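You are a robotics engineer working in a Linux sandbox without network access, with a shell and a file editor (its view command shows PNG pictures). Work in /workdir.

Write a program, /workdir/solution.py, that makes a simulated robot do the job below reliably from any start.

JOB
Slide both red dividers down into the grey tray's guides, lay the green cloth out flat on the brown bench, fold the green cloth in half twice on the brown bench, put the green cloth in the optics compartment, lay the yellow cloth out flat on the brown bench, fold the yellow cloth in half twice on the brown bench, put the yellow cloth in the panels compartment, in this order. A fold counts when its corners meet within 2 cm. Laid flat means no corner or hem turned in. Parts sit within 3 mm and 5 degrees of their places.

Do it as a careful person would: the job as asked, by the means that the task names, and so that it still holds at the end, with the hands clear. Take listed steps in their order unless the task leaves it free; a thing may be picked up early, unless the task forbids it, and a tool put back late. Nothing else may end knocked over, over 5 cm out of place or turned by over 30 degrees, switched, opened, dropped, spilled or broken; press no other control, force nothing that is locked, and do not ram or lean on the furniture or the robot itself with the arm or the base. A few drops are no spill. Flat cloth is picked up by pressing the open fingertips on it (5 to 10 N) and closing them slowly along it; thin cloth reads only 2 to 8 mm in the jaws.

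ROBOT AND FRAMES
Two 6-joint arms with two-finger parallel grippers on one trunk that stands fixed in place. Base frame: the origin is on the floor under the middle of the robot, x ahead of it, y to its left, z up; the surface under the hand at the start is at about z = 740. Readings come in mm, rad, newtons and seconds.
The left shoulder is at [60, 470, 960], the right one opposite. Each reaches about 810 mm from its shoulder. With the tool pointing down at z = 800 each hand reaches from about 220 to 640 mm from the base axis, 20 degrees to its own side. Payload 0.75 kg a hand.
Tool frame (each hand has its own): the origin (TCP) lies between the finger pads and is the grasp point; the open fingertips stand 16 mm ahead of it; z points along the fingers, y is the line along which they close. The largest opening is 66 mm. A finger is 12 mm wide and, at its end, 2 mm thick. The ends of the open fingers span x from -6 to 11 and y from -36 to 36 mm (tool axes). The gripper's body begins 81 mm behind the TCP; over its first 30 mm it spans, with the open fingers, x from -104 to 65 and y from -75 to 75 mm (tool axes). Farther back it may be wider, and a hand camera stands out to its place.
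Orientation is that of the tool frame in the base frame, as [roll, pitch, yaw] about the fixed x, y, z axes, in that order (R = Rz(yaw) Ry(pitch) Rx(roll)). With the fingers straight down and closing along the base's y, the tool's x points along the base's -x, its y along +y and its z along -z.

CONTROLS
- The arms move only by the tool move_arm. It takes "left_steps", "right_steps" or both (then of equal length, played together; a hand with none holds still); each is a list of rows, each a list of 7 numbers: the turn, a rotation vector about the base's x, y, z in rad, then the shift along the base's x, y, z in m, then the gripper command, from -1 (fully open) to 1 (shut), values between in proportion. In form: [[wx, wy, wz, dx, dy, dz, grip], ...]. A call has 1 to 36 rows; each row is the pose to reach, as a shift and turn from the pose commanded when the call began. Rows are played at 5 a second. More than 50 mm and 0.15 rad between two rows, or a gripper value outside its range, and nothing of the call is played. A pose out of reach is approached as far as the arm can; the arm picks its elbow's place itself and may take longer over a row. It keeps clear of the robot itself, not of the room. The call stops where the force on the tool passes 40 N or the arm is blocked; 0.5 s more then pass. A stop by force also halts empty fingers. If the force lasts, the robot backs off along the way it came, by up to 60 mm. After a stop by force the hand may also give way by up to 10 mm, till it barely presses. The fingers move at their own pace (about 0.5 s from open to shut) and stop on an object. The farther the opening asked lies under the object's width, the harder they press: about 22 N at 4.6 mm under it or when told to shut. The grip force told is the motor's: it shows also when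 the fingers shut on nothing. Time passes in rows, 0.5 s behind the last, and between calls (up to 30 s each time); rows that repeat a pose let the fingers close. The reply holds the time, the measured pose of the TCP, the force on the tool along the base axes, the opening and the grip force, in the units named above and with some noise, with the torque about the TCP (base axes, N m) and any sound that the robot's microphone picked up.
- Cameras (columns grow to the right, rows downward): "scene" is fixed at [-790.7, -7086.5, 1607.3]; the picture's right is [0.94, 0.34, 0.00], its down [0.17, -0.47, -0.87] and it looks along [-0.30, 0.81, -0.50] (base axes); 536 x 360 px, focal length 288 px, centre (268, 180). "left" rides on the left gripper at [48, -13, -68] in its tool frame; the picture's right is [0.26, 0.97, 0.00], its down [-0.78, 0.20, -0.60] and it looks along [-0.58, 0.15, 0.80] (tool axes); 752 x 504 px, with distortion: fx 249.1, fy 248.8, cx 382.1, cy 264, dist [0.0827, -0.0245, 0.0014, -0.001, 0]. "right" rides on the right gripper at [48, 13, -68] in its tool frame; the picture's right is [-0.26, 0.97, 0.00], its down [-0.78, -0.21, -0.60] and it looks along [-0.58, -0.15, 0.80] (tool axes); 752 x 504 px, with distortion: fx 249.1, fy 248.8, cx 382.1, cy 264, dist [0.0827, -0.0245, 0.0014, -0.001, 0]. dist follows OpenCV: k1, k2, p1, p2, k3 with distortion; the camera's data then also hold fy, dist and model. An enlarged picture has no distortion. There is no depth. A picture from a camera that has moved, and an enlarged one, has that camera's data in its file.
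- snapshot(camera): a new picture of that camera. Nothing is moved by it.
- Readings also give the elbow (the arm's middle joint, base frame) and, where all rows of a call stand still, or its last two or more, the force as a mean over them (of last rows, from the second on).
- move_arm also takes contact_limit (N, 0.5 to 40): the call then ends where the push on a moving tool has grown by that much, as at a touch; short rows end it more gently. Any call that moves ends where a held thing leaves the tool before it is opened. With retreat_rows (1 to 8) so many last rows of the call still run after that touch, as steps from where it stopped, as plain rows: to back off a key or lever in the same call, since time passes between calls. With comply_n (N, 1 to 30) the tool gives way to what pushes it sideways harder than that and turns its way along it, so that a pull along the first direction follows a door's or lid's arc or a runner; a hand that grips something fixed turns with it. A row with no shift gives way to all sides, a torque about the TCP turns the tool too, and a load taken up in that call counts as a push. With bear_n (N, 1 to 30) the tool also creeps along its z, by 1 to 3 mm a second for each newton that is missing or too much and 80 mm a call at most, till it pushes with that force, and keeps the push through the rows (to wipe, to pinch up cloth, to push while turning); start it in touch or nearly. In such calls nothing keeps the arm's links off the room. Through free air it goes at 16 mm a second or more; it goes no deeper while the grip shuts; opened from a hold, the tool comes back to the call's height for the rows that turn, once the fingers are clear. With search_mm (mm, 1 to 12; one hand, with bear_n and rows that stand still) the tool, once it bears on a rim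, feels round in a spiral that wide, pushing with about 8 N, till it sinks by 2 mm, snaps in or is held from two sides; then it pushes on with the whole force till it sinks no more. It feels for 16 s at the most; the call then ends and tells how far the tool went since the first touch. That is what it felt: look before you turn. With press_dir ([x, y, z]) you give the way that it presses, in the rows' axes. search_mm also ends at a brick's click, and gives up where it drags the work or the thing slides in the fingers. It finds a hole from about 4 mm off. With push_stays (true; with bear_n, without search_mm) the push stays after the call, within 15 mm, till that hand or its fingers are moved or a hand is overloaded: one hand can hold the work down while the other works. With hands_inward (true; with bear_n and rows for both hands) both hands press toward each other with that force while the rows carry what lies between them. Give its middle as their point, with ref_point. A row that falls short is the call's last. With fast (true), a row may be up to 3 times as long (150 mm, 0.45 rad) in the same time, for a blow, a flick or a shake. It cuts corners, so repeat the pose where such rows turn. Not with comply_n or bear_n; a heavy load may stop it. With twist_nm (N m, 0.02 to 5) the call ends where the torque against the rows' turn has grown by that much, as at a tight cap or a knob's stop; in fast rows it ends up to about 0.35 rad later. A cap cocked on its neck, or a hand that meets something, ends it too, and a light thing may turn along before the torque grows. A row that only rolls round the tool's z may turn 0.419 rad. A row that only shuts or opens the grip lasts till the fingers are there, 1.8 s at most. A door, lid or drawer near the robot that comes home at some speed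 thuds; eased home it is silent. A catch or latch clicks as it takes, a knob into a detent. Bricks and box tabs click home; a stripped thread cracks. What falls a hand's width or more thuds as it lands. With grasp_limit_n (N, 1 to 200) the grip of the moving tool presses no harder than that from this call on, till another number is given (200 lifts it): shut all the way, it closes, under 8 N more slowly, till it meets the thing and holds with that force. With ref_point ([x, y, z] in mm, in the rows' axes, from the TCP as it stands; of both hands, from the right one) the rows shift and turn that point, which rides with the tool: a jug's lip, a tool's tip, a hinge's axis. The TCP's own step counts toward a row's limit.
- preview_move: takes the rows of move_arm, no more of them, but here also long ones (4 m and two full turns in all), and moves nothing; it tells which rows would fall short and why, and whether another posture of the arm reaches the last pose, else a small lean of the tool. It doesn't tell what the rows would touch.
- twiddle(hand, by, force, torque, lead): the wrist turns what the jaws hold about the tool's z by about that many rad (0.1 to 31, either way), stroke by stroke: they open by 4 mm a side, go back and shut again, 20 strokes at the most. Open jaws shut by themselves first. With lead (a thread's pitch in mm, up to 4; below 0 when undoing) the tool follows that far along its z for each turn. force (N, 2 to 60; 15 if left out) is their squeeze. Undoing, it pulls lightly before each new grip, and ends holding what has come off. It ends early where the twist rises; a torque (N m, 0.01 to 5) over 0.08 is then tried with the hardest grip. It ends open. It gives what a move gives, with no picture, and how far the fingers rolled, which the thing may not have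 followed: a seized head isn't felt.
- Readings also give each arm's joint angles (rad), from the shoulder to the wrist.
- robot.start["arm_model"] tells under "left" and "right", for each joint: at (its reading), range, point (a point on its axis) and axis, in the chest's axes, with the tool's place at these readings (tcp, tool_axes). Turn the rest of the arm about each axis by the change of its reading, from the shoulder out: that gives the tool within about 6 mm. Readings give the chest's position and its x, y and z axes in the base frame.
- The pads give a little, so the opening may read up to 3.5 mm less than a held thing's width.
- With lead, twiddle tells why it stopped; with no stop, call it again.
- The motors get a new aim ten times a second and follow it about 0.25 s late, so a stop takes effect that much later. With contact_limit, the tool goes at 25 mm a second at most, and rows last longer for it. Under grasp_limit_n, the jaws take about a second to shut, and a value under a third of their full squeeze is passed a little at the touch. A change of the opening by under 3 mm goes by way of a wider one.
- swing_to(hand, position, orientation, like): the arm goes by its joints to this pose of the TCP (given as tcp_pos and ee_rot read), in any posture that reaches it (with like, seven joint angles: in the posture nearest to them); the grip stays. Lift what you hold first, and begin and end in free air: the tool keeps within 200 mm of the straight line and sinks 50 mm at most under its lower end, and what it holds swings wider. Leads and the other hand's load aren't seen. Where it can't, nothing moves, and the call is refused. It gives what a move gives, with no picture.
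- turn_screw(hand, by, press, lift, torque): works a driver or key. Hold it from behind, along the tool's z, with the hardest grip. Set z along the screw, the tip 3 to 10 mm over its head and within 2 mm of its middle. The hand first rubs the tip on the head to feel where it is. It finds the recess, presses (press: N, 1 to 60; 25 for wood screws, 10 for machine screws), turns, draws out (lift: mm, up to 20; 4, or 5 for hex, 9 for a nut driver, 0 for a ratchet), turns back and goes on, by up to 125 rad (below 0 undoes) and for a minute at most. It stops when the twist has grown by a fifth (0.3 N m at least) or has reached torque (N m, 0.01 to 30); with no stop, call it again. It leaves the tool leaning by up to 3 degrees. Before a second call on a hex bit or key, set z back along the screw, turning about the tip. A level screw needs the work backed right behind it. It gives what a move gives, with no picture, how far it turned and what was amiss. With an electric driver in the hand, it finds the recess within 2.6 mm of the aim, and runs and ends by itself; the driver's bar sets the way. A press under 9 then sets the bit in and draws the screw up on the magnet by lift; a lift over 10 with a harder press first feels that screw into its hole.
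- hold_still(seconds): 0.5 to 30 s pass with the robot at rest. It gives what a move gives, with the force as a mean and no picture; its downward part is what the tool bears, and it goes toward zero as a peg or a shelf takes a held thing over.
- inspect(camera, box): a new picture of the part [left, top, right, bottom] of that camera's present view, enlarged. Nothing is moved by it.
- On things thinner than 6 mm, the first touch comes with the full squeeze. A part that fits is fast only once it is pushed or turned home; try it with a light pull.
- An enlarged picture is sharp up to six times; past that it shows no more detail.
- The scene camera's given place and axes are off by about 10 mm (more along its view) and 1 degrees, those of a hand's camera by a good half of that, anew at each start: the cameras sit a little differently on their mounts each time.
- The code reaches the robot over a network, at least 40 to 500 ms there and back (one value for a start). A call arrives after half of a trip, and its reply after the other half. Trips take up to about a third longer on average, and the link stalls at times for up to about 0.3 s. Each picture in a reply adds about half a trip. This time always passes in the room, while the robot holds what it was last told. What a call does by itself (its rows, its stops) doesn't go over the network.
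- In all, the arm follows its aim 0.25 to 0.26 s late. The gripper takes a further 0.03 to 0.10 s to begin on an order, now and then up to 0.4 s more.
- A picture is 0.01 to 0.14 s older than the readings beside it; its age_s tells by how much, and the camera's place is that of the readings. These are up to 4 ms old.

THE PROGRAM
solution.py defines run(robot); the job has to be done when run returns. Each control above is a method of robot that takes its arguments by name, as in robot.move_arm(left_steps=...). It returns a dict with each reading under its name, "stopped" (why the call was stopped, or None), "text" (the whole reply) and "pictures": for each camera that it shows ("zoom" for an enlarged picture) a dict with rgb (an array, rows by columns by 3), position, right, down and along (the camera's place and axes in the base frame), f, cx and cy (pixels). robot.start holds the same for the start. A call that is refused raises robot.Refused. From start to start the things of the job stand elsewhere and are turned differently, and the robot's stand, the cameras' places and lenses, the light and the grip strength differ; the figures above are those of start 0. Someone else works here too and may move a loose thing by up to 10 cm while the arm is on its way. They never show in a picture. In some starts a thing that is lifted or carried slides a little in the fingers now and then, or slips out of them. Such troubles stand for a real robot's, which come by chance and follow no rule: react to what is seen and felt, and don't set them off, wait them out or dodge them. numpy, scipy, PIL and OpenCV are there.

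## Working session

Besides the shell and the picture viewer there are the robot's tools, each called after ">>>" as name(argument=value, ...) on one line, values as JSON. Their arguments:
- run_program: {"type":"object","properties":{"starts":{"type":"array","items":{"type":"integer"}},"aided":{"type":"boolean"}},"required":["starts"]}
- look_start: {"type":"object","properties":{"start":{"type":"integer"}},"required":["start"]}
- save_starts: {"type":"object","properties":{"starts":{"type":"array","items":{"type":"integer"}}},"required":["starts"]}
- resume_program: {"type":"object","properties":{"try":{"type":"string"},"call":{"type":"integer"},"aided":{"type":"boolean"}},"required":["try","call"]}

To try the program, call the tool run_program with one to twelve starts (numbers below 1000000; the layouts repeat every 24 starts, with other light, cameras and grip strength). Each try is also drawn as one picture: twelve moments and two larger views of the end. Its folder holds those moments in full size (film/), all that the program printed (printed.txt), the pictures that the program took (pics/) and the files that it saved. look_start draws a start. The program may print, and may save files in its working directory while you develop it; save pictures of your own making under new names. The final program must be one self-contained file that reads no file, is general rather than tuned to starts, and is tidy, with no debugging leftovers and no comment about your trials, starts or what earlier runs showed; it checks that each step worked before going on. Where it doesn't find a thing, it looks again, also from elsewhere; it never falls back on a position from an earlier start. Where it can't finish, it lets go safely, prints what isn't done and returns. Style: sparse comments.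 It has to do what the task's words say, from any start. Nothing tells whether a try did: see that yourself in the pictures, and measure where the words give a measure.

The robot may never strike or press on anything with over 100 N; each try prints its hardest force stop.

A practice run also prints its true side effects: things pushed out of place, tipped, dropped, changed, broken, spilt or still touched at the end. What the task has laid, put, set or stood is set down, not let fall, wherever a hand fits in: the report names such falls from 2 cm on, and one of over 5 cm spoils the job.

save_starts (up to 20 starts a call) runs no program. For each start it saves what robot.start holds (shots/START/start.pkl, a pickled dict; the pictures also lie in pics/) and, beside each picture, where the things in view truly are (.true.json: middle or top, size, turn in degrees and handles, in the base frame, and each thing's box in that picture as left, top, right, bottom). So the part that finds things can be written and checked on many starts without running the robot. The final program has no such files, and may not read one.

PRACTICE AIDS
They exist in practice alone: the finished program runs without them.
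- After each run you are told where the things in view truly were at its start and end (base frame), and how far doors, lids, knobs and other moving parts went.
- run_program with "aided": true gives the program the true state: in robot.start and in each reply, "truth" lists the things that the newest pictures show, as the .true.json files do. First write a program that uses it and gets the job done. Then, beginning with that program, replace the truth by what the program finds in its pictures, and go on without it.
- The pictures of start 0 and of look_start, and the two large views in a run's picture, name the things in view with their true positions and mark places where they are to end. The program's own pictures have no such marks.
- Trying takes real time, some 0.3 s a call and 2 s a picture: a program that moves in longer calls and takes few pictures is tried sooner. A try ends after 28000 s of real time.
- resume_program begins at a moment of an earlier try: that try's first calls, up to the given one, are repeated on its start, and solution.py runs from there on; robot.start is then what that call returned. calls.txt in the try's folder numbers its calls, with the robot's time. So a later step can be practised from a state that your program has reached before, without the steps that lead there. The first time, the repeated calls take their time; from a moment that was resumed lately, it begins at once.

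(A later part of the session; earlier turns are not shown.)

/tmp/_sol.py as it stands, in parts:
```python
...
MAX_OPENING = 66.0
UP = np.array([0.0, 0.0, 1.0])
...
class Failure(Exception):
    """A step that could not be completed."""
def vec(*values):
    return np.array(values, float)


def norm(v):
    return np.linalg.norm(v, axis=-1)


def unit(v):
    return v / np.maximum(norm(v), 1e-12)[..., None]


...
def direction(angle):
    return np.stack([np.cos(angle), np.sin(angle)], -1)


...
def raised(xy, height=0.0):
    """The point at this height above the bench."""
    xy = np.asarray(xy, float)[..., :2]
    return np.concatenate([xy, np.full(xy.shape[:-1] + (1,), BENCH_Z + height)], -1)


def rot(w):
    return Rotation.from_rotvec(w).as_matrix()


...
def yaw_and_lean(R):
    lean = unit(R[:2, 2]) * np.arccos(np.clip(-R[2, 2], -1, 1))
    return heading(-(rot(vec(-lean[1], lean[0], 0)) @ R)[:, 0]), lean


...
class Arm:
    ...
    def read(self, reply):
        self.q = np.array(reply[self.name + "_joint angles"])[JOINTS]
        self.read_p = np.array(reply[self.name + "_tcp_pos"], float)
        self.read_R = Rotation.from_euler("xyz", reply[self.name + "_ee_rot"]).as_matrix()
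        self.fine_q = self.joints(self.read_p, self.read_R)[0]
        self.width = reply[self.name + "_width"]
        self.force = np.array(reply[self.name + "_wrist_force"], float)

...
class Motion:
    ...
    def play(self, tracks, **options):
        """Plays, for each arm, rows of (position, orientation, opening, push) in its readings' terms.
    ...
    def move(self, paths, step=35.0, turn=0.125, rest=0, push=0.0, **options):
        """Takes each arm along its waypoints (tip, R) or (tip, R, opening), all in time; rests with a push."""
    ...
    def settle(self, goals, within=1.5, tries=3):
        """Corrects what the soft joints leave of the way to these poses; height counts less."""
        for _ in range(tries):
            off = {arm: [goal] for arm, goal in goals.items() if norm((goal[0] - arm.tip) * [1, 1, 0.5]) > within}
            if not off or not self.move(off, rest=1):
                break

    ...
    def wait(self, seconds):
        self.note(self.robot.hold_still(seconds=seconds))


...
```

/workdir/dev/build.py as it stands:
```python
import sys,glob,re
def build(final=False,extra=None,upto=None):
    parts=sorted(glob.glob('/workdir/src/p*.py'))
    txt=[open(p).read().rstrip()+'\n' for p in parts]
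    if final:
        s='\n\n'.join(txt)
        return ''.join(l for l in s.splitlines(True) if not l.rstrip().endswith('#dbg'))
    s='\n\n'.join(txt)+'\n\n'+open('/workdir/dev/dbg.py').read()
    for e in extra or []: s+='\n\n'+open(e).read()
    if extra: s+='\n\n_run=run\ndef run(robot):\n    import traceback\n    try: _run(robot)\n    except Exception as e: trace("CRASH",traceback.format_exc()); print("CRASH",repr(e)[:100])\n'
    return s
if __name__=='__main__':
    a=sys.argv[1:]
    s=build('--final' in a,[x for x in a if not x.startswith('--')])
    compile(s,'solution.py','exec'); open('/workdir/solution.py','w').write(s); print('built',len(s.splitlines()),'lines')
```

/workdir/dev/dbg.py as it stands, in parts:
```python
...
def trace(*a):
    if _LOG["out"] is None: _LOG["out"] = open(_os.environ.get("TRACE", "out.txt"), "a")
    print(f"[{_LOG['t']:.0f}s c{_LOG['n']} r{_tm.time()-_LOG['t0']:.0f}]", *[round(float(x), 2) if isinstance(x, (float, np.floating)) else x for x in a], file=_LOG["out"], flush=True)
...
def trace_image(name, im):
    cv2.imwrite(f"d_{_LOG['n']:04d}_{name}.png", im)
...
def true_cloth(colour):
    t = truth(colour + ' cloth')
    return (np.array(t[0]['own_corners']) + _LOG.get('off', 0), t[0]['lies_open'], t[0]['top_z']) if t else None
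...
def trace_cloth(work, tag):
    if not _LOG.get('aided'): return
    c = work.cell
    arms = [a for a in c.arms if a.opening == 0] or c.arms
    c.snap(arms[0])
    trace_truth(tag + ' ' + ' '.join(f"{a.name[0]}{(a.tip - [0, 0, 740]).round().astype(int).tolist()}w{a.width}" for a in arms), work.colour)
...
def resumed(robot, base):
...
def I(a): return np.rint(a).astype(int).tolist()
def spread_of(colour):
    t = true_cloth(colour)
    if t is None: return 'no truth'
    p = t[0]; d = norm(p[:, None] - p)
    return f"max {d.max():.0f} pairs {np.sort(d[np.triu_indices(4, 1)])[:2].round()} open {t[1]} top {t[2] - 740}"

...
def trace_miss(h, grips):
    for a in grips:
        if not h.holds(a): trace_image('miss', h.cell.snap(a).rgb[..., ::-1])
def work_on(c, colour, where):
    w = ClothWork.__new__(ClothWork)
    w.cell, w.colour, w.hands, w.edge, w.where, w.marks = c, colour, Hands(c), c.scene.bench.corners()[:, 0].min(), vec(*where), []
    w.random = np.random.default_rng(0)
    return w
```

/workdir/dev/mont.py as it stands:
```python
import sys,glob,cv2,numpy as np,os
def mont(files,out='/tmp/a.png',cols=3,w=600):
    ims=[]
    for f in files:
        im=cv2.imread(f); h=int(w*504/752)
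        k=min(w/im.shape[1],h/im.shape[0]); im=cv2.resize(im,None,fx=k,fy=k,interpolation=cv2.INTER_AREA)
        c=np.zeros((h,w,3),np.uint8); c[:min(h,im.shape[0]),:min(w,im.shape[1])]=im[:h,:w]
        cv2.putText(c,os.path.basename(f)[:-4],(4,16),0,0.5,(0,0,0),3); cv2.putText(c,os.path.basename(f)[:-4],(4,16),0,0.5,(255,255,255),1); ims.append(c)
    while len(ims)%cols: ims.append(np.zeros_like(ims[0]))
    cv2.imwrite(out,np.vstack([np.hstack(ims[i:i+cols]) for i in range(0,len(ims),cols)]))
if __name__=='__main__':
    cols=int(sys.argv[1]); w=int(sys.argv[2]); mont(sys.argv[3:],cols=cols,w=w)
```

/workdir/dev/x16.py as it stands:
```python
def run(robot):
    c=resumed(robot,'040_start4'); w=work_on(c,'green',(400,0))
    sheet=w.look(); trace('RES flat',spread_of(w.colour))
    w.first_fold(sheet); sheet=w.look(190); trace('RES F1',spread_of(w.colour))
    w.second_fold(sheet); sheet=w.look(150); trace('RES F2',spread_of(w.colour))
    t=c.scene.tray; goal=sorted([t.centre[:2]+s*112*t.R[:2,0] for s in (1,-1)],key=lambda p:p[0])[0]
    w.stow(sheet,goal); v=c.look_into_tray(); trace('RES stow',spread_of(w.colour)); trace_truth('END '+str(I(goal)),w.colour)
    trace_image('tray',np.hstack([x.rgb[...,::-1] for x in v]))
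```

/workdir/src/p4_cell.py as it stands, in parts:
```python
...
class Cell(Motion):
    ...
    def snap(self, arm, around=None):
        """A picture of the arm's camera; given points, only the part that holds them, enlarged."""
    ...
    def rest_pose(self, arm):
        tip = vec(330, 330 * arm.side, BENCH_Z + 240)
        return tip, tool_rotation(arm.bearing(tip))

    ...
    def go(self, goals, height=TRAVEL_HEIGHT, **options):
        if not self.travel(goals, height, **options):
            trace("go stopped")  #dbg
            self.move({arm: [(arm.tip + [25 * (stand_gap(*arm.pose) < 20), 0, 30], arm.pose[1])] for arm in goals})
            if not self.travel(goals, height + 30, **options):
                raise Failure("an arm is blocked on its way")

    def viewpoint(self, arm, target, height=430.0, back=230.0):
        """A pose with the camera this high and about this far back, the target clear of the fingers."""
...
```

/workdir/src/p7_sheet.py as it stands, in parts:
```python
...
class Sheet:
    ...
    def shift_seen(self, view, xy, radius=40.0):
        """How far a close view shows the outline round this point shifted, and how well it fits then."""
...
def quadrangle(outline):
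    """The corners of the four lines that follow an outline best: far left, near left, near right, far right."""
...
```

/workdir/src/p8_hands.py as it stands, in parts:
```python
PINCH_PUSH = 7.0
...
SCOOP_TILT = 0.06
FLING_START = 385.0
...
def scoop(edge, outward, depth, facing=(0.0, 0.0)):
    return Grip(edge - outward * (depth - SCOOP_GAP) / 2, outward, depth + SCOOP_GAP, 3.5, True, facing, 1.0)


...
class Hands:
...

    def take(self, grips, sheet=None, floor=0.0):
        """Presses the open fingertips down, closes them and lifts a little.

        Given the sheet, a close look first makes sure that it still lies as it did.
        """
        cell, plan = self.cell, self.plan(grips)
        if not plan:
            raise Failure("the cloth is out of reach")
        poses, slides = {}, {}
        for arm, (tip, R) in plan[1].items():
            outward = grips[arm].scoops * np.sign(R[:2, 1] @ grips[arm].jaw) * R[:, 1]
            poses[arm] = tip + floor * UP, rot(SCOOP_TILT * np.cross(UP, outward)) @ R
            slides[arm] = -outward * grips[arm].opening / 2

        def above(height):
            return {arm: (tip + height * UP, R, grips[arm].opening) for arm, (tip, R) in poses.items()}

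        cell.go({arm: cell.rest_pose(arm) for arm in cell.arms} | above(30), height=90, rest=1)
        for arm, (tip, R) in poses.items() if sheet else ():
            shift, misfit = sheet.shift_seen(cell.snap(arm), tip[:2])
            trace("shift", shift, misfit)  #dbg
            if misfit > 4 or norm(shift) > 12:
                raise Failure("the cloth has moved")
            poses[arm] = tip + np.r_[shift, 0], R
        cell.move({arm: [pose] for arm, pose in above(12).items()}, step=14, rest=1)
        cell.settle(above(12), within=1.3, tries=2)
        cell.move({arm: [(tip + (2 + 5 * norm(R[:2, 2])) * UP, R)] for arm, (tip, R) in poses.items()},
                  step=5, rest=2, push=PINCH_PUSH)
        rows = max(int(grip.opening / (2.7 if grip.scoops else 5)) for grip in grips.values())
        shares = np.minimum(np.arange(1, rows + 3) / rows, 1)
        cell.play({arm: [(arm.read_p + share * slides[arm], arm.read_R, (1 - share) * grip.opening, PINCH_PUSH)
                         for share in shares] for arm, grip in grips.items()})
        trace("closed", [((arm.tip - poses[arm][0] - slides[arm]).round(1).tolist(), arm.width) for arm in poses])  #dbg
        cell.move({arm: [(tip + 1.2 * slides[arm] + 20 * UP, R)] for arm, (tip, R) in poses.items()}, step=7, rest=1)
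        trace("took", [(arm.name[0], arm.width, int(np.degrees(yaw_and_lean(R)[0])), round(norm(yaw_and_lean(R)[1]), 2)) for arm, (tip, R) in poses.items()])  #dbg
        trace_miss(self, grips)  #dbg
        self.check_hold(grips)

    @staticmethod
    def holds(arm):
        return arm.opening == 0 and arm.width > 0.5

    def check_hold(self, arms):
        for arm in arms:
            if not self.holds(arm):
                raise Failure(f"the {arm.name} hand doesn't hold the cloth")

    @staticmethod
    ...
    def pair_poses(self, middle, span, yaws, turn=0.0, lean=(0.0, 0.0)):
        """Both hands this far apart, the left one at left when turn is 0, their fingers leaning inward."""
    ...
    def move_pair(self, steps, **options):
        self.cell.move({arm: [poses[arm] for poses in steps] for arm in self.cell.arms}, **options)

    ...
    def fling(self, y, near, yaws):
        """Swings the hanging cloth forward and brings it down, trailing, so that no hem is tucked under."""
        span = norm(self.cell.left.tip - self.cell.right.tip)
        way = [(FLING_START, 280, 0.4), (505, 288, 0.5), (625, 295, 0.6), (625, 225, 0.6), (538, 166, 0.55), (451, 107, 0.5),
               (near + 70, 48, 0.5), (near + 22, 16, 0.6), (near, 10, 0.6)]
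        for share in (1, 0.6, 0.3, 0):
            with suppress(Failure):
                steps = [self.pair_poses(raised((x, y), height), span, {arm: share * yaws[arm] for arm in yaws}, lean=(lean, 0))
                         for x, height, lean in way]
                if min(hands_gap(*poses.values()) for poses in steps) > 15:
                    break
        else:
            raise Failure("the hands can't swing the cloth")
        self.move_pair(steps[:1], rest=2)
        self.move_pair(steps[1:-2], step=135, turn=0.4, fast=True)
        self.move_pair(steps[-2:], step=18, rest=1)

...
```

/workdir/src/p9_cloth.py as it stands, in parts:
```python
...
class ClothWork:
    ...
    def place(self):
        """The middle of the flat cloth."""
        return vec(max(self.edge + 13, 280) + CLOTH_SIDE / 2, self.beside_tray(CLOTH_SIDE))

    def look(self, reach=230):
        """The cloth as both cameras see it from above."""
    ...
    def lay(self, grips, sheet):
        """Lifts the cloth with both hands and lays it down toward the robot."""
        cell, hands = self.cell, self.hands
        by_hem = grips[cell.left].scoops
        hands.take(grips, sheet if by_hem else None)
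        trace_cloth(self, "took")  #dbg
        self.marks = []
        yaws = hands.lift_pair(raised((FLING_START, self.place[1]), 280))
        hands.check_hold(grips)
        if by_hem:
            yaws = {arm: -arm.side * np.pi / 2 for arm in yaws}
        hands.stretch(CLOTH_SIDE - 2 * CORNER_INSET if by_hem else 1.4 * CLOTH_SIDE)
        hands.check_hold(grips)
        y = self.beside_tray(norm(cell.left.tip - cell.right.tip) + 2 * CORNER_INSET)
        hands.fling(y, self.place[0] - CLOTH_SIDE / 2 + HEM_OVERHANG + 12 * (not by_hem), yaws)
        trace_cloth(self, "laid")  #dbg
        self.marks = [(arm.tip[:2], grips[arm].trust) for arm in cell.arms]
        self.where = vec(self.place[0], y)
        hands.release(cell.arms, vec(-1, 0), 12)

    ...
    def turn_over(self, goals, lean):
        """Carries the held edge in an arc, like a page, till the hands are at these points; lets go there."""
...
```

View /tmp/a.png

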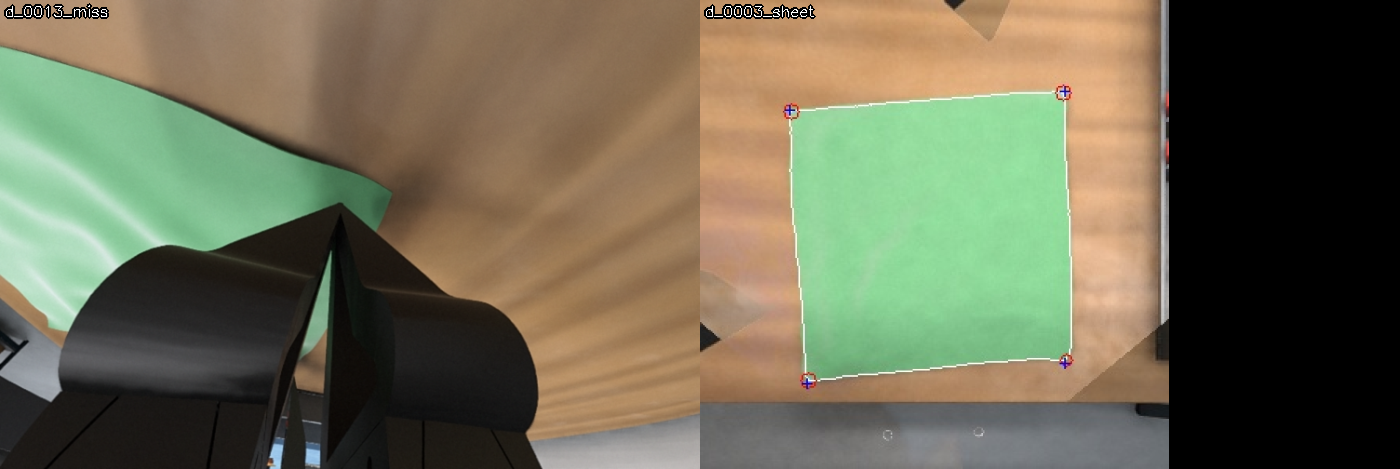

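```bash
cd /workdir; cp -r src /tmp/src_041; python - <<'E'
import re
p='src/p8_hands.py'; s=open(p).read()
a=s.index("    def take(self"); b=s.index("    @staticmethod\n    def holds")
s=s[:a]+'''    def take(self, grips, sheet=None, floor=0.0):
        """Takes the cloth with these grips; a hand that misses tries again, wider.

        Given the sheet, a close look first makes sure that it still lies as it did.
        """
        cell, plan = self.cell, self.plan(grips)
        if not plan:
            raise Failure("the cloth is out of reach")
        idle = {arm: cell.rest_pose(arm) for arm in cell.arms}
        for wider in (0, 5, 12):
            poses, openings, outwards = {}, {}, {}
            for arm, (tip, R) in plan[1].items():
                if not wider or not self.holds(arm):
                    outward = outwards[arm] = grips[arm].scoops * np.sign(R[:2, 1] @ grips[arm].jaw) * R[:, 1]
                    poses[arm] = tip + floor * UP - outward * wider / 2, rot(SCOOP_TILT * np.cross(UP, outward)) @ R
                    openings[arm] = min(grips[arm].opening + wider, MAX_OPENING)
            if poses:
                cell.go(idle | {arm: (tip + 30 * UP, R, openings[arm]) for arm, (tip, R) in poses.items()}, height=90, rest=1)
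                if sheet:
                    poses = {arm: (tip + self.shift(sheet, arm, tip), R) for arm, (tip, R) in poses.items()}
                self.pinch(poses, {arm: -outwards[arm] * openings[arm] / 2 for arm in poses})
            idle = {}
        trace_miss(self, grips)  #dbg
        self.check_hold(grips)

    def shift(self, sheet, arm, tip):
        shift, misfit = sheet.shift_seen(self.cell.snap(arm), tip[:2])
        trace("shift", shift, misfit)  #dbg
        if misfit > 4 or norm(shift) > 16:
            raise Failure("the cloth has moved")
        return np.r_[shift, 0]

    def pinch(self, poses, slides):
        """Presses the open fingertips down, closes them while the hand slides so far, and lifts a little."""
        cell, above = self.cell, {arm: (tip + 12 * UP, R) for arm, (tip, R) in poses.items()}
        cell.move({arm: [pose] for arm, pose in above.items()}, step=14, rest=1)
        cell.settle(above, within=1.3, tries=2)
        cell.move({arm: [(tip + (2 + 5 * norm(R[:2, 2])) * UP, R)] for arm, (tip, R) in poses.items()},
                  step=5, rest=2, push=PINCH_PUSH)
        rows = max(int(arm.opening / (2.7 if slides[arm].any() else 5)) for arm in poses)
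        shares = np.minimum(np.arange(1, rows + 3) / rows, 1)
        cell.play({arm: [(arm.read_p + share * slides[arm], arm.read_R, (1 - share) * arm.opening, PINCH_PUSH)
                         for share in shares] for arm in poses})
        trace("closed", [((arm.tip - poses[arm][0] - slides[arm]).round(1).tolist(), arm.width) for arm in poses])  #dbg
        cell.move({arm: [(tip + 1.2 * slides[arm] + 20 * UP, R)] for arm, (tip, R) in poses.items()}, step=7, rest=1)
        trace("took", [(arm.name[0], arm.width, int(np.degrees(yaw_and_lean(R)[0])), round(float(norm(yaw_and_lean(R)[1])), 2)) for arm, (tip, R) in poses.items()])  #dbg

'''+s[b:]
open(p,'w').write(s)
E
python dev/build.py dev/x16.py; grep -h "took \[" runs/03[6-9]*/out.txt runs/040*/out.txt | cut -c1-140 | head -30
```

```text
built 2094 lines
[375s c12 r479] took [('l', 1.6, -83, np.float64(0.31)), ('r', 1.5, 84, np.float64(0.16))]
[405s c30 r519] took [('l', 1.9, -79, np.float64(0.45)), ('r', 1.9, 85, np.float64(0.06))]
[438s c50 r571] took [('l', 1.8, -94, np.float64(0.06)), ('r', 1.8, 90, np.float64(0.31))]
[469s c68 r619] took [('l', 2.2, -89, np.float64(0.16)), ('r', 2.1, 91, np.float64(0.16))]
[500s c86 r669] took [('l', 1.9, -87, np.float64(0.06)), ('r', 1.8, 82, np.float64(0.31))]
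[532s c104 r717] took [('l', 1.9, -96, np.float64(0.06)), ('r', 1.9, 87, np.float64(0.31))]
[564s c121 r765] took [('l', 0.0, -48, np.float64(0.3)), ('r', 1.6, 36, np.float64(0.3))]
[587s c137 r790] took [('l', 1.6, -88, np.float64(0.16)), ('r', 1.6, 91, np.float64(0.31))]
[375s c12 r18] took [('l', 1.5, -83, np.float64(0.31)), ('r', 1.8, 83, np.float64(0.16))]
[403s c30 r57] took [('l', 1.3, -88, np.float64(0.31)), ('r', 1.9, 91, np.float64(0.16))]
[432s c48 r99] took [('l', 1.3, -78, np.float64(0.06)), ('r', 1.8, 80, np.float64(0.45))]
[465s c64 r163] took [('l', 1.9, -16, np.float64(0.45))]
[504s c79 r231] took [('l', 1.9, -78, np.float64(0.3)), ('r', 2.1, 33, np.float64(0.3))]
[535s c99 r287] took [('l', 2.2, -96, np.float64(0.06)), ('r', 1.9, 86, np.float64(0.31))]
[375s c12 r21] took [('l', 1.8, -96, np.float64(0.6)), ('r', 1.6, 84, np.float64(0.16))]
[405s c32 r71] took [('l', 1.9, -87, np.float64(0.31)), ('r', 1.9, 91, np.float64(0.31))]
[435s c52 r120] took [('l', 2.2, -87, np.float64(0.06)), ('r', 1.8, 90, np.float64(0.16))]
[465s c72 r170] took [('l', 1.8, -94, np.float64(0.06)), ('r', 1.8, 88, np.float64(0.16))]
[495s c92 r213] took [('l', 1.6, -89, np.float64(0.16)), ('r', 0.9, 89, np.float64(0.16))]
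[527s c112 r258] took [('l', 0.9, -176, np.float64(0.06)), ('r', 1.6, 49, np.float64(0.45))]
```

>>> resume_program(try="040_start4", call=288, aided=true)

```text
start 4: the program ran to its end; ended at 620 s after 64 calls; force stops 0; side effects: none; picture: runs/042_start4/film.png
truly, at the start (base frame, mm): divider middle [348.0, -4.0, 762.0], turned 78.0 degrees; divider middle [535.0, -49.0, 762.0], turned 160.0 degrees; green cloth middle [342.0, 351.0, 758.0], its own corners [[341.0, 342.0, 740.0], [301.0, 293.0, 761.0], [333.0, 328.0, 807.0], [436.0, 407.0, 741.0]], 26% lying open; brown bench top [585.0, 0.0, 740.0], turned -90.0 degrees; optics compartment top [365.0, -310.0, 744.0], turned -90.0 degrees; yellow cloth middle [586.0, 267.0, 756.0], its own corners [[526.0, 355.0, 746.0], [574.0, 286.0, 740.0], [597.0, 140.0, 741.0], [635.0, 279.0, 750.0]], 22% lying open; panels compartment top [589.0, -310.0, 744.0], turned -90.0 degrees; cloth tray middle [477.0, -310.0, 757.0], turned -90.0 degrees
truly, at the end (base frame, mm): divider middle [498.0, -310.0, 766.0], turned 90.0 degrees; divider middle [456.0, -310.0, 766.0], turned 90.0 degrees; green cloth middle [376.0, -283.0, 765.0], its own corners [[347.0, -268.0, 771.0], [305.0, -258.0, 745.0], [382.0, -178.0, 751.0], [415.0, -178.0, 774.0]], 27% lying open; brown bench top [585.0, 0.0, 740.0], turned -90.0 degrees; optics compartment top [365.0, -310.0, 744.0], turned -90.0 degrees; yellow cloth middle [591.0, 338.0, 754.0], its own corners [[582.0, 351.0, 740.0], [589.0, 335.0, 741.0], [650.0, 283.0, 741.0], [620.0, 352.0, 748.0]], 20% lying open; panels compartment top [589.0, -310.0, 744.0], turned -90.0 degrees; cloth tray middle [477.0, -310.0, 757.0], turned -90.0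 degrees
```

```bash
cd /workdir; cut -c1-250 runs/042_start4/out.txt | head -50; ls runs/042_start4 runs/042_start4/pics | grep -v json; python dev/mont.py 3 460 runs/042_start4/d_*sheet.jpg runs/042_start4/d_*tray.png
```

```text
[513s c3 r3] look green area 0.990 sure 1.00 sides [259. 257. 255. 266.] gaps [2.9 1.4 4.8 2.7] [[517, 141], [259, 122], [283, -135], [537, -125]]
[513s c3 r3]    truth [[256, 122, 1], [518, 138, 1], [537, -126, 1], [276, -126, 6]] 0.97 10.0
[513s c3 r3] RES flat max 375 pairs [249. 261.] open 0.97 top 10.0
[516s c5 r6] shift [ 0.41 -0.15] 0.74
[516s c6 r7] shift [0.78 1.33] 0.47
[524s c11 r16] STOP stopped in row 10 (right hand): the held thing left the tool; the commanded pose is now the measured one
[526s c12 r20] closed [([2.0, 0.5, 3.2], 1.9), ([0.2, 3.6, 2.5], 0.0)]
[528s c13 r23] took [('r', 1.9, 91, 0.31), ('l', 0.0, -85, 0.16)]
[529s c15 r26] shift [ -1.99 -12.37] 0.82
[537s c19 r40] closed [([4.2, 1.2, 2.4], 1.9)]
[538s c20 r43] took [('l', 1.9, -85, 0.16)]
[538s c21 r44] took l[479, 111, 13]w1.9 r[503, -115, 16]w1.9 [[270, 127, 1], [478, 123, 12], [505, -121, 22], [292, -130, 5]] 0.81 30.0
[545s c24 r62] turned l[274, 109, 10]w1.8 r[295, -119, 11]w1.9 [[256, 121, 1], [276, 122, 10], [293, -125, 18], [292, -130, 1]] 0.45 23.0
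[551s c29 r71] look green area 0.506 sure 1.00 sides [131. 259. 129. 269.] gaps [4.  7.9 2.1 3. ] [[375, 139], [246, 120], [278, -136], [407, -128]]
[551s c29 r71]    truth [[256, 121, 1], [249, 121, 15], [275, -134, 15], [290, -131, 1]] 0.5 17.0
[551s c29 r71] RES F1 max 256 pairs [16. 21.] open 0.5 top 17.0
[555s c31 r74] shift [-0.96  1.12] 0.45
[562s c34 r90] closed [([1.0, 3.0, 1.6], 2.4)]
[563s c35 r95] took [('l', 2.4, 7, 0.06)]
[563s c36 r96] took l[311, 95, 16]w2.4 [[269, 106, 24], [281, 97, 59], [272, -127, 14], [289, -125, 1]] 0.46 59.0
[566s c38 r104] drawn 60 l[302, 163, 21]w2.4 [[259, 172, 26], [271, 167, 63], [253, -69, 15], [269, -68, 1]] 0.46 64.0
[572s c41 r126] turned l[333, -52, 10]w2.4 [[295, -42, 26], [305, -73, 3], [249, -73, 13], [268, -69, 1]] 0.25 45.0
[580s c46 r139] look green area 0.251 sure 1.00 sides [153. 113. 140. 124.] gaps [ 6.3 17.4  1.7  9.9] [[392, 46], [240, 34], [254, -78], [394, -78]]
[580s c46 r139]    truth [[308, -66, 40], [304, -79, 2], [249, -75, 13], [268, -71, 1]] 0.26 43.0
[580s c46 r139] RES F2 max 66 pairs [23. 37.] open 0.26 top 43.0
[584s c48 r144] shift [-5.87  0.62] 0.61
[592s c52 r163] closed [([6.4, -2.5, 2.6], 1.8)]
[594s c53 r167] took [('r', 1.8, 91, 0.06)]
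[594s c54 r168] took r[342, -16, 14]w1.8 [[287, -64, 38], [285, -77, 2], [231, -70, 13], [252, -67, 1]] 0.25 50.0
[601s c56 r189] hanging r[365, -236, 128]w1.8 [[369, -210, 38], [303, -242, 24], [368, -163, 2], [415, -171, 1]] 0.15 149.0
[606s c58 r204] laid r[366, -352, 16]w1.8 [[345, -270, 29], [306, -257, 5], [384, -174, 20], [415, -179, 44]] 0.25 60.0
[620s c64 r219] tray [ 478.33 -309.85  757.  ] 0.02 [ 41  22 108  42 133  41  35  22] 1.0 0.43 [([477.0, -310.0, 757.0], -90.0)]
[620s c64 r219] RES stow max 139 pairs [40. 50.] open 0.27 top 58.0
[620s c64 r219] END [367, -310] [[348, -267, 31], [306, -257, 5], [383, -177, 11], [416, -177, 34]] 0.27 58.0
runs/042_start4:
calls.txt
d_0003_sheet.jpg
d_0029_sheet.jpg
d_0046_sheet.jpg
d_0064_tray.png
film
film.png
out.txt
pics
printed.txt
rec.pkl
solution.py
state.pkl

runs/042_start4/pics:
336_zoom.png
338_zoom.png
339_zoom.png
341_right.png
342_left.png
351_left.png
357_left.png
361_left.png
365_zoom.png
366_zoom.png
368_left.png
373_left.png
375_left.png
379_left.png
383_zoom.png
384_zoom.png
386_right.png
392_right.png
394_right.png
397_right.png
401_right.png
403_right.png
```

View /tmp/a.png

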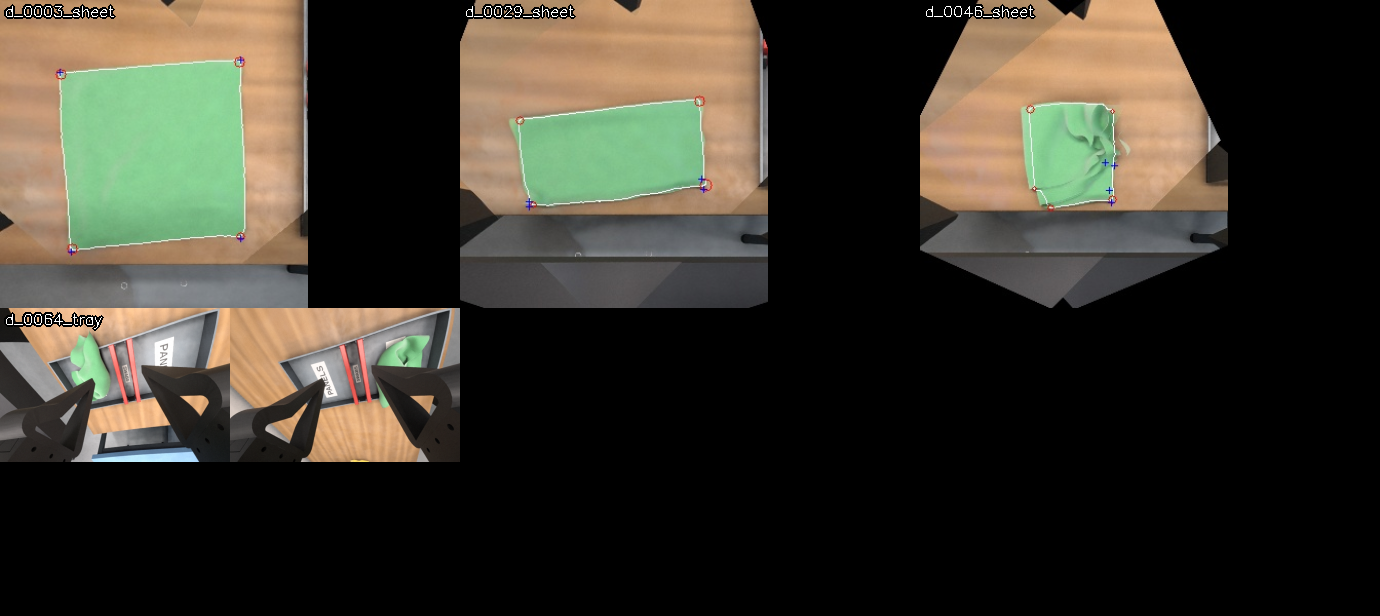

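```bash
cd /workdir/runs/042_start4/pics; python ../../../dev/mont.py 3 520 357_left.png 361_left.png 365_zoom.png 368_left.png 373_left.png 379_left.png 383_zoom.png 392_right.png 394_right.png
```

```text
(no output)
```

View /tmp/a.png

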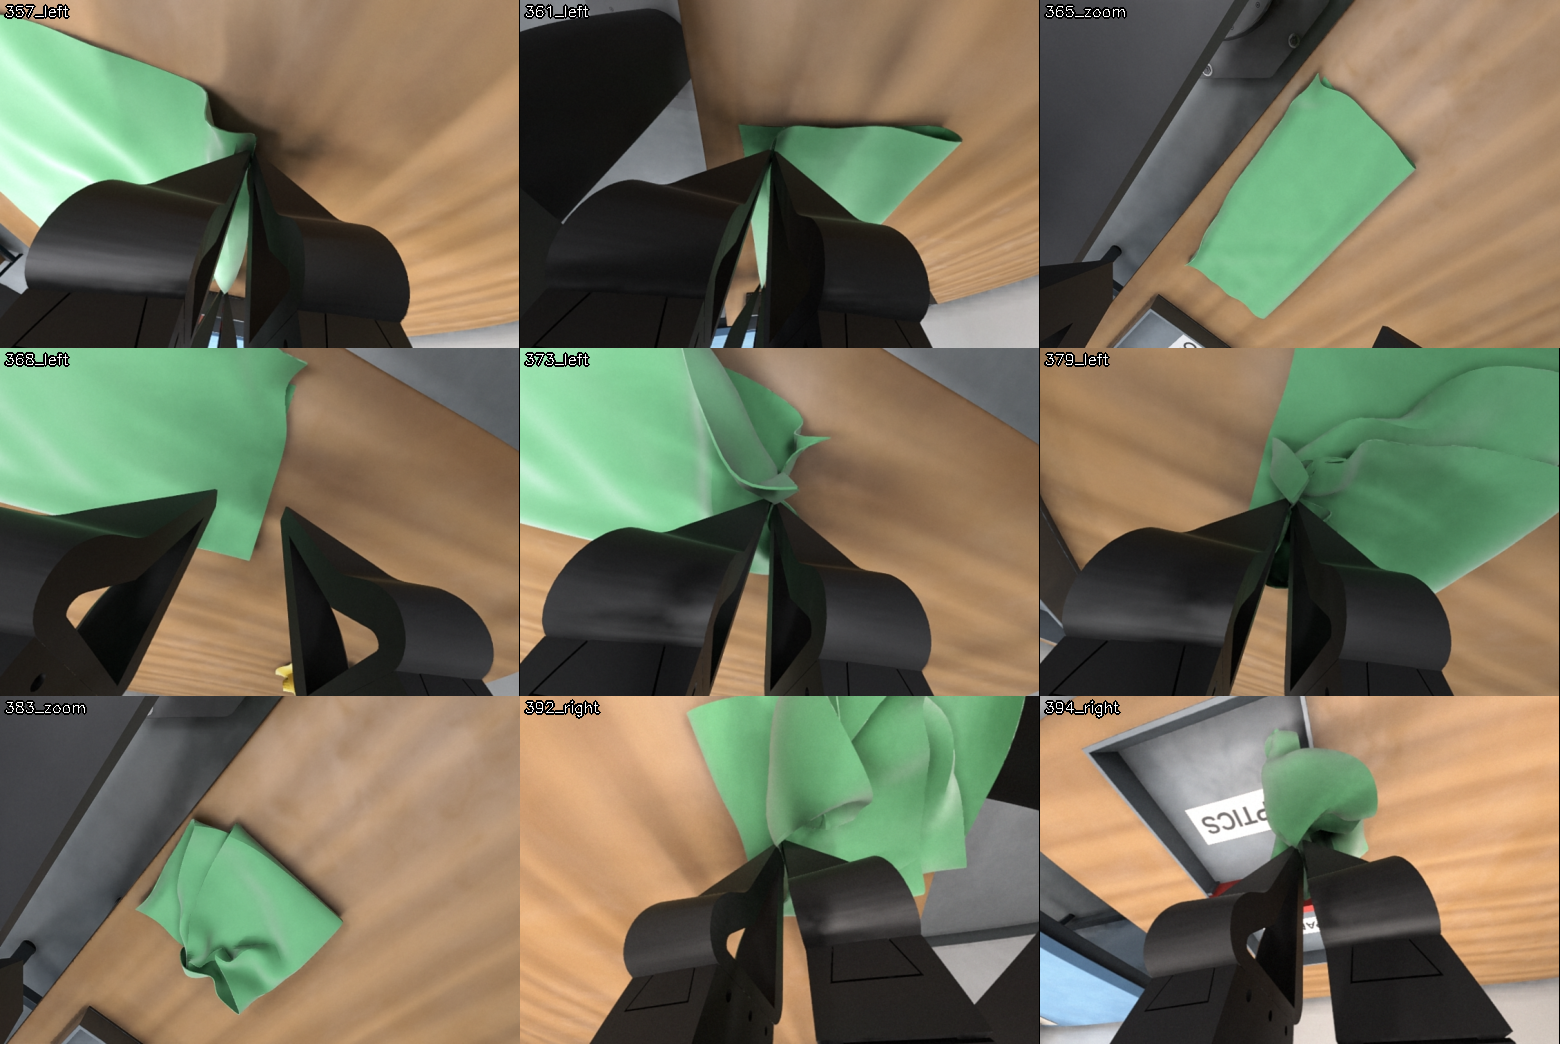

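```bash
cd /workdir; grep RES runs/039_start4/out.txt | cut -c1-220; cat > dev/x17.py <<'E'
def corners_now(c):
    c.snap(c.left); t=true_cloth('green')
    if t is None: c.snap(c.right); t=true_cloth('green')
    return t[0]-[0,0,740],t[1],t[2]-740
def run(robot):
    c=resumed(robot,'038_start4'); w=work_on(c,'green',(400,0)); h=w.hands
    yaws={a:-a.side*np.pi/2 for a in c.arms}; span=norm(c.left.tip-c.right.tip); near=293
    def P(x,z,lean=0.3): return h.pair_poses(raised((x,0),z),span,yaws,lean=(lean,0))
    tail=[(near+45,35,.5),(near+22,15,.6),(near,10,.6)]
    def hang(tag):
        c.wait(1.0); t=corners_now(c)[0]; low=np.argsort(t[:,2])[:2]; low=low[np.argsort(-t[low,1])]
        trace('RES',tag,I(t[low]-[a.tip-[0,0,740] for a in c.arms]),c.left.width,c.right.width); return low
    def laid(tag,low):
        t=corners_now(c); trace('RES   laid',tag,I(t[0][low]),'sep',round(norm(t[0][low[0]]-t[0][low[1]])),t[1])
    def jerk(n,lo=275,hi=410):
        h.move_pair([P(430,hi)],step=35,rest=1)
        h.move_pair([P(430,z) for z in (lo,hi)*n],step=145,turn=.4,fast=True,rest=1)
    def shake(n,amp):
        h.move_pair([P(430,300)],step=35,rest=1)
        h.move_pair([P(430+s*amp,300) for s in (1,-1)*n]+[P(430,300)],step=145,turn=.4,fast=True,rest=1)
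    V={'jerk2':lambda:jerk(2),'none':lambda:0,'jerk3':lambda:jerk(3),'shake':lambda:shake(2,50),'jerk1':lambda:jerk(1),'none2':lambda:0}
    for k,(name,treat) in enumerate(V.items()):
        if k:
            h.move_pair([P(380,150),P(560,275),P(590,255),P(620,228)]+[P(*x) for x in tail],step=25,rest=1); laid('tuck',low)
            h.move_pair([P(380,150),P(430,300)],step=30,rest=3)
        else: h.move_pair([P(430,300)],step=30,rest=3)
        low=hang(name+' before'); treat(); hang(name+' after')
        h.move_pair([P(545,275),P(635,268)],step=25,rest=2)
        h.move_pair([P(*x) for x in tail],step=32,rest=1); laid(name,low)
E
python dev/build.py dev/x17.py
```

```text
[384s c4 r34] RES same [550, 106, 270] hang [[543, 134, 19], [534, -125, 9]] laid [[508, 120, 1], [511, -145, 1]] sep 265 0.86 1.5 1.8
[399s c9 r59] RES slow [633, 105, 274] hang [[629, 134, 32], [618, -127, 19]] laid [[508, 119, 1], [506, -147, 1]] sep 266 0.86 1.5 1.8
[409s c13 r78] RES pause32 [636, 107, 276] hang [[634, 137, 34], [618, -124, 21]] laid [[508, 122, 1], [514, -143, 1]] sep 265 0.89 1.5 1.8
[421s c17 r102] RES graze [635, 107, 279] hang [[635, 139, 37], [619, -122, 20]] laid [[543, 111, 1], [512, -144, 1]] sep 257 0.88 1.5 1.8
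[428s c21 r116] RES fling70 [451, 103, 275] hang [[454, 123, 23], [438, -138, 25]] laid [[547, 126, 1], [544, -140, 5]] sep 266 0.97 1.5 1.8
[436s c25 r130] RES fling110 [419, 105, 268] hang [[415, 125, 14], [400, -138, 18]] laid [[509, 127, 1], [515, -140, 1]] sep 267 0.9 1.5 1.8
[445s c29 r153] RES same2 [546, 108, 268] hang [[548, 133, 18], [537, -131, 13]] laid [[542, 129, 1], [543, -138, 3]] sep 267 0.95 1.5 1.8
built 2115 lines
```

>>> resume_program(try="038_start4", call=199, aided=true)

```text
start 4: the program ran to its end; ended at 526 s after 71 calls; force stops 0; side effects: optics cloth is still touched; picture: runs/043_start4/film.png
truly, at the start (base frame, mm): divider middle [348.0, -4.0, 762.0], turned 78.0 degrees; divider middle [535.0, -49.0, 762.0], turned 160.0 degrees; green cloth middle [342.0, 351.0, 758.0], its own corners [[341.0, 342.0, 740.0], [301.0, 293.0, 761.0], [333.0, 328.0, 807.0], [436.0, 407.0, 741.0]], 26% lying open; brown bench top [585.0, 0.0, 740.0], turned -90.0 degrees; optics compartment top [365.0, -310.0, 744.0], turned -90.0 degrees; yellow cloth middle [586.0, 267.0, 756.0], its own corners [[526.0, 355.0, 746.0], [574.0, 286.0, 740.0], [597.0, 140.0, 741.0], [635.0, 279.0, 750.0]], 22% lying open; panels compartment top [589.0, -310.0, 744.0], turned -90.0 degrees; cloth tray middle [477.0, -310.0, 757.0], turned -90.0 degrees
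truly, at the end (base frame, mm): green cloth middle [410.0, -3.0, 743.0], its own corners [[290.0, 124.0, 741.0], [507.0, 128.0, 741.0], [512.0, -138.0, 741.0], [295.0, -111.0, 741.0]], 89% lying open; brown bench top [585.0, 0.0, 740.0], turned -90.0 degrees; cloth tray middle [477.0, -310.0, 757.0], turned -90.0 degrees
```

```bash
cd /workdir; cut -c1-220 runs/043_start4/out.txt | head -50
```

```text
[382s c3 r11] RES jerk2 before [[-10, 24, -251], [-11, -27, -255]] 1.5 1.8
[387s c7 r20] RES jerk2 after [[-16, 32, -248], [-9, -20, -256]] 1.5 1.8
[395s c10 r34] RES   laid jerk2 [[545, 121, 1], [539, -145, 5]] sep 266 0.94
[404s c13 r55] RES   laid tuck [[510, 121, 1], [506, -145, 1]] sep 266 0.87
[410s c16 r64] RES none before [[-9, 20, -250], [-10, -30, -254]] 1.5 1.8
[412s c18 r67] RES none after [[-12, 21, -250], [-17, -30, -253]] 1.5 1.8
[419s c21 r80] RES   laid none [[544, 123, 1], [540, -143, 5]] sep 266 0.95
[428s c24 r96] RES   laid tuck [[510, 124, 1], [508, -142, 1]] sep 266 0.89
[434s c27 r105] RES jerk3 before [[-8, 23, -251], [-12, -28, -254]] 1.5 1.8
[440s c31 r114] RES jerk3 after [[-11, 34, -247], [-14, -23, -255]] 1.5 1.8
[448s c34 r127] RES   laid jerk3 [[508, 126, 1], [511, -140, 1]] sep 266 0.89
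[457s c37 r142] RES   laid tuck [[506, 127, 1], [509, -139, 1]] sep 266 0.89
[463s c40 r149] RES shake before [[-9, 20, -251], [-10, -32, -254]] 1.5 1.8
[468s c44 r156] RES shake after [[-15, 25, -250], [-19, -19, -255]] 1.5 1.8
[475s c47 r169] RES   laid shake [[508, 130, 1], [513, -136, 1]] sep 266 0.9
[484s c50 r185] RES   laid tuck [[509, 127, 1], [512, -139, 1]] sep 266 0.91
[490s c53 r193] RES jerk1 before [[-9, 29, -250], [-5, -20, -257]] 1.5 1.8
[495s c57 r201] RES jerk1 after [[-13, 19, -250], [-15, -30, -258]] 1.5 1.8
[502s c60 r215] RES   laid jerk1 [[542, 131, 1], [545, -136, 5]] sep 267 0.96
[512s c63 r232] RES   laid tuck [[509, 127, 1], [511, -140, 1]] sep 267 0.9
[517s c66 r242] RES none2 before [[-11, 29, -249], [-7, -24, -258]] 1.6 1.8
[519s c68 r245] RES none2 after [[-14, 30, -249], [-14, -23, -257]] 1.6 1.8
[526s c71 r258] RES   laid none2 [[508, 129, 1], [513, -137, 1]] sep 266 0.89
```

```bash
cd /workdir; cat > dev/x18.py <<'E'
def corners_now(c):
    c.snap(c.left); t=true_cloth('green')
    if t is None: c.snap(c.right); t=true_cloth('green')
    return t[0]-[0,0,740],t[1],t[2]-740
def run(robot):
    c=resumed(robot,'038_start4'); w=work_on(c,'green',(400,0)); h=w.hands
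    yaws={a:-a.side*np.pi/2 for a in c.arms}; span=norm(c.left.tip-c.right.tip); near=293
    def P(x,z,lean=0.4): return h.pair_poses(raised((x,0),z),span,yaws,lean=(lean,0))
    end=[(near+22,15,.6),(near,10,.6)]
    def rows(way): h.move_pair([P(*x) for x in way],step=148,turn=.44,fast=True)
    def line(a,b,n): return [tuple(np.array(a)+(np.array(b)-a)*(i+1)/n) for i in range(n)]
    V={'B':((450,275),line((450,275),(635,275),3)+line((635,275),(363,60),5)),
       'C':((385,280),[(505,288),(625,295),(625,225),(538,166),(451,107),(363,48)]),
       'D':((635,275),line((635,275),(363,60),3)),
       'E':((370,300),[(500,300),(630,300),(630,300)]+line((630,300),(363,50),3)),
       'F':((370,310),[(500,310),(630,310)]+line((630,310),(363,50),4))}
    low=None
    for k in range(4):
      for name,(start,way) in V.items():
        h.move_pair(([P(380,150)] if low is not None else [])+[P(*start)],step=35,rest=3)
        if low is None:
            t=corners_now(c)[0]; low=np.argsort(t[:,2])[:2]; low=low[np.argsort(-t[low,1])]
        rows(way); h.move_pair([P(*x) for x in end],step=18,rest=1)
        t=corners_now(c); trace('RES',name,I(t[0][low]),'sep',round(norm(t[0][low[0]]-t[0][low[1]])),t[1],c.left.width,c.right.width)
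E
python dev/build.py dev/x18.py
```

```text
built 2110 lines
```

>>> resume_program(try="038_start4", call=199, aided=true)

```text
start 4: the program ran to its end; ended at 531 s after 82 calls; force stops 0; side effects: optics cloth is still touched; picture: runs/044_start4/film.png
truly, at the start (base frame, mm): divider middle [348.0, -4.0, 762.0], turned 78.0 degrees; divider middle [535.0, -49.0, 762.0], turned 160.0 degrees; green cloth middle [342.0, 351.0, 758.0], its own corners [[341.0, 342.0, 740.0], [301.0, 293.0, 761.0], [333.0, 328.0, 807.0], [436.0, 407.0, 741.0]], 26% lying open; brown bench top [585.0, 0.0, 740.0], turned -90.0 degrees; optics compartment top [365.0, -310.0, 744.0], turned -90.0 degrees; yellow cloth middle [586.0, 267.0, 756.0], its own corners [[526.0, 355.0, 746.0], [574.0, 286.0, 740.0], [597.0, 140.0, 741.0], [635.0, 279.0, 750.0]], 22% lying open; panels compartment top [589.0, -310.0, 744.0], turned -90.0 degrees; cloth tray middle [477.0, -310.0, 757.0], turned -90.0 degrees
truly, at the end (base frame, mm): green cloth middle [450.0, 99.0, 753.0], its own corners [[305.0, 113.0, 747.0], [538.0, 104.0, 764.0], [570.0, 25.0, 741.0], [493.0, 121.0, 779.0]], 28% lying open; brown bench top [585.0, 0.0, 740.0], turned -90.0 degrees; cloth tray middle [477.0, -310.0, 757.0], turned -90.0 degrees
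```

```bash
cd /workdir; cut -c1-220 runs/044_start4/out.txt | sort -k5,5 -s | head -50
```

```text
[385s c5 r17] RES B [[543, 125, 1], [539, -141, 7]] sep 266 0.95 1.5 1.8
[423s c25 r81] RES B [[548, 128, 1], [547, -140, 4]] sep 268 0.97 1.6 1.8
[461s c45 r147] RES B [[542, 139, 1], [554, -129, 2]] sep 268 0.95 0.8 1.8
[501s c66 r221] RES B [[546, 107, 23], [544, 27, 1]] sep 83 0.31 0.9 0.0
[392s c9 r30] RES C [[549, 125, 1], [543, -143, 4]] sep 268 0.98 1.5 1.8
[430s c29 r94] RES C [[549, 126, 1], [543, -141, 4]] sep 267 0.98 1.6 1.8
[470s c50 r162] RES C [[503, 175, 1], [585, -68, 12]] sep 257 0.76 0.8 0.0
[508s c70 r235] RES C [[521, 197, 1], [481, 99, 2]] sep 106 0.29 0.9 0.0
[400s c13 r44] RES D [[545, 130, 1], [542, -137, 7]] sep 267 0.95 1.5 1.9
[438s c33 r107] RES D [[546, 131, 1], [548, -135, 5]] sep 266 0.98 1.3 1.8
[477s c54 r176] RES D [[534, 163, 1], [590, -32, 11]] sep 203 0.42 0.9 0.0
[516s c74 r249] RES D [[535, 192, 1], [545, 125, 3]] sep 68 0.37 0.9 0.0
[407s c17 r56] RES E [[553, 125, 1], [548, -142, 6]] sep 267 0.97 1.5 1.8
[445s c37 r120] RES E [[545, 130, 2], [548, -136, 4]] sep 266 0.97 1.3 1.9
[485s c58 r190] RES E [[534, 137, 1], [525, 61, 4]] sep 77 0.43 0.8 0.0
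[523s c78 r265] RES E [[537, 148, 3], [634, 92, 1]] sep 112 0.36 1.1 0.0
[415s c21 r69] RES F [[542, 138, 1], [550, -128, 6]] sep 266 0.97 1.5 1.8
[453s c41 r133] RES F [[547, 128, 1], [549, -138, 3]] sep 266 0.95 1.3 1.9
[493s c62 r206] RES F [[538, 72, 33], [569, 22, 1]] sep 67 0.35 0.9 0.0
[531s c82 r294] RES F [[539, 105, 24], [570, 26, 1]] sep 88 0.28 1.1 0.0
[466s c47 r156] STOP stopped in row 6 (right hand): the held thing left the tool; the commanded pose is now the measured one
```

```bash
cd /workdir; sed -n 312,320p runs/042_start4/calls.txt; python - <<'E'
p='src/p8_hands.py'; s=open(p).read()
s=s.replace('''[(FLING_START, 280, 0.4), (505, 288, 0.5), (625, 295, 0.6), (625, 225, 0.6), (538, 166, 0.55), (451, 107, 0.5),
               (near + 70, 48, 0.5), (near + 22, 16, 0.6), (near, 10, 0.6)]''','''[(FLING_START, 300, 0.4), (505, 300, 0.45), (628, 300, 0.5), (628, 300, 0.5), (540, 217, 0.5), (451, 133, 0.5),
               (near + 70, 50, 0.5), (near + 22, 16, 0.6), (near, 10, 0.6)]''').replace("step=135, turn=0.4, fast=True","step=140, turn=0.4, fast=True")
open(p,'w').write(s)
p='src/p9_cloth.py'; s=open(p).read()
s=s.replace("self.place[1]), 280))","self.place[1]), 300))")
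open(p,'w').write(s)
E
cat >> dev/dbg.py <<'E'
def watch(c, arm, target, height=260, back=330):
    pose=c.viewpoint(arm, raised(target, 20), height=height, back=back); old=c.rest_pose
    c.rest_pose=lambda a: pose if a is arm else old(a)
    def shot(tag, where=target, r=110):
        pts=np.vstack([raised(np.array(where)[:2]+r*direction(np.arange(8)*np.pi/4),z) for z in (0,50)])
        trace_image('w'+tag, c.snap(arm, pts).rgb[..., ::-1])
    return shot
E
cat > dev/x19.py <<'E'
DEPTH,OVER,SHARE=23,13,0.5
def run(robot):
    c=resumed(robot,'042_start4'); w=work_on(c,'green',(330,0)); h=w.hands; arm=c.left
    sheet=w.look(190); shot=watch(c,c.right,vec(340,30))
    fl,nl,nr,fr=quadrangle(sheet.outline); outward=unit(nl+fl-nr-fr)
    h.take({arm:scoop(nl+SHARE*(fl-nl),outward,DEPTH)},sheet); trace_cloth(w,'took'); trace_image('took',c.snap(arm).rgb[...,::-1]); shot('took',arm.tip)
    goal=nr+SHARE*(fr-nr)+OVER*outward
    draw=next(d for d in range(0,200,10) if norm(goal+d*outward-arm.shoulder[:2])<590)
    c.move({arm:[(raised(arm.tip[:2]+(draw+10)*outward,20),arm.pose[1])]},step=10,rest=1)
    rel=h.release
    def release(*a):
        shot('turned',goal+(draw+50)*outward); rel(*a)
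    h.release=release
    w.turn_over({arm:goal+draw*outward},0.0); shot('released',goal+(draw+50)*outward)
    w.where=goal+(draw+50)*outward; w.look(150); trace('RES F2',spread_of('green'))
E
python dev/build.py dev/x19.py
```

```text
312 544.8 s snapshot
313 546.4 s move_arm
314 548.4 s move_arm
315 551.1 s move_arm
316 551.2 s inspect
317 551.5 s inspect
318 555.0 s move_arm
319 555.2 s snapshot
320 556.5 s move_arm
built 2108 lines
```

>>> resume_program(try="042_start4", call=317, aided=true)

```text
start 4: the program ran to its end; ended at 582 s after 23 calls; force stops 0; side effects: none; picture: runs/045_start4/film.png
truly, at the start (base frame, mm): divider middle [348.0, -4.0, 762.0], turned 78.0 degrees; divider middle [535.0, -49.0, 762.0], turned 160.0 degrees; green cloth middle [342.0, 351.0, 758.0], its own corners [[341.0, 342.0, 740.0], [301.0, 293.0, 761.0], [333.0, 328.0, 807.0], [436.0, 407.0, 741.0]], 26% lying open; brown bench top [585.0, 0.0, 740.0], turned -90.0 degrees; optics compartment top [365.0, -310.0, 744.0], turned -90.0 degrees; yellow cloth middle [586.0, 267.0, 756.0], its own corners [[526.0, 355.0, 746.0], [574.0, 286.0, 740.0], [597.0, 140.0, 741.0], [635.0, 279.0, 750.0]], 22% lying open; panels compartment top [589.0, -310.0, 744.0], turned -90.0 degrees; cloth tray middle [477.0, -310.0, 757.0], turned -90.0 degrees
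truly, at the end (base frame, mm): divider middle [498.0, -310.0, 766.0], turned 90.0 degrees; divider middle [456.0, -310.0, 766.0], turned 90.0 degrees; green cloth middle [319.0, -16.0, 747.0], its own corners [[227.0, 34.0, 739.0], [275.0, -89.0, 756.0], [268.0, -105.0, 754.0], [281.0, -95.0, 741.0]], 35% lying open; brown bench top [585.0, 0.0, 740.0], turned -90.0 degrees; optics compartment top [365.0, -310.0, 744.0], turned -90.0 degrees; yellow cloth middle [591.0, 338.0, 754.0], its own corners [[582.0, 351.0, 740.0], [589.0, 335.0, 741.0], [650.0, 283.0, 741.0], [620.0, 352.0, 748.0]], 20% lying open; panels compartment top [589.0, -310.0, 744.0], turned -90.0 degrees
```

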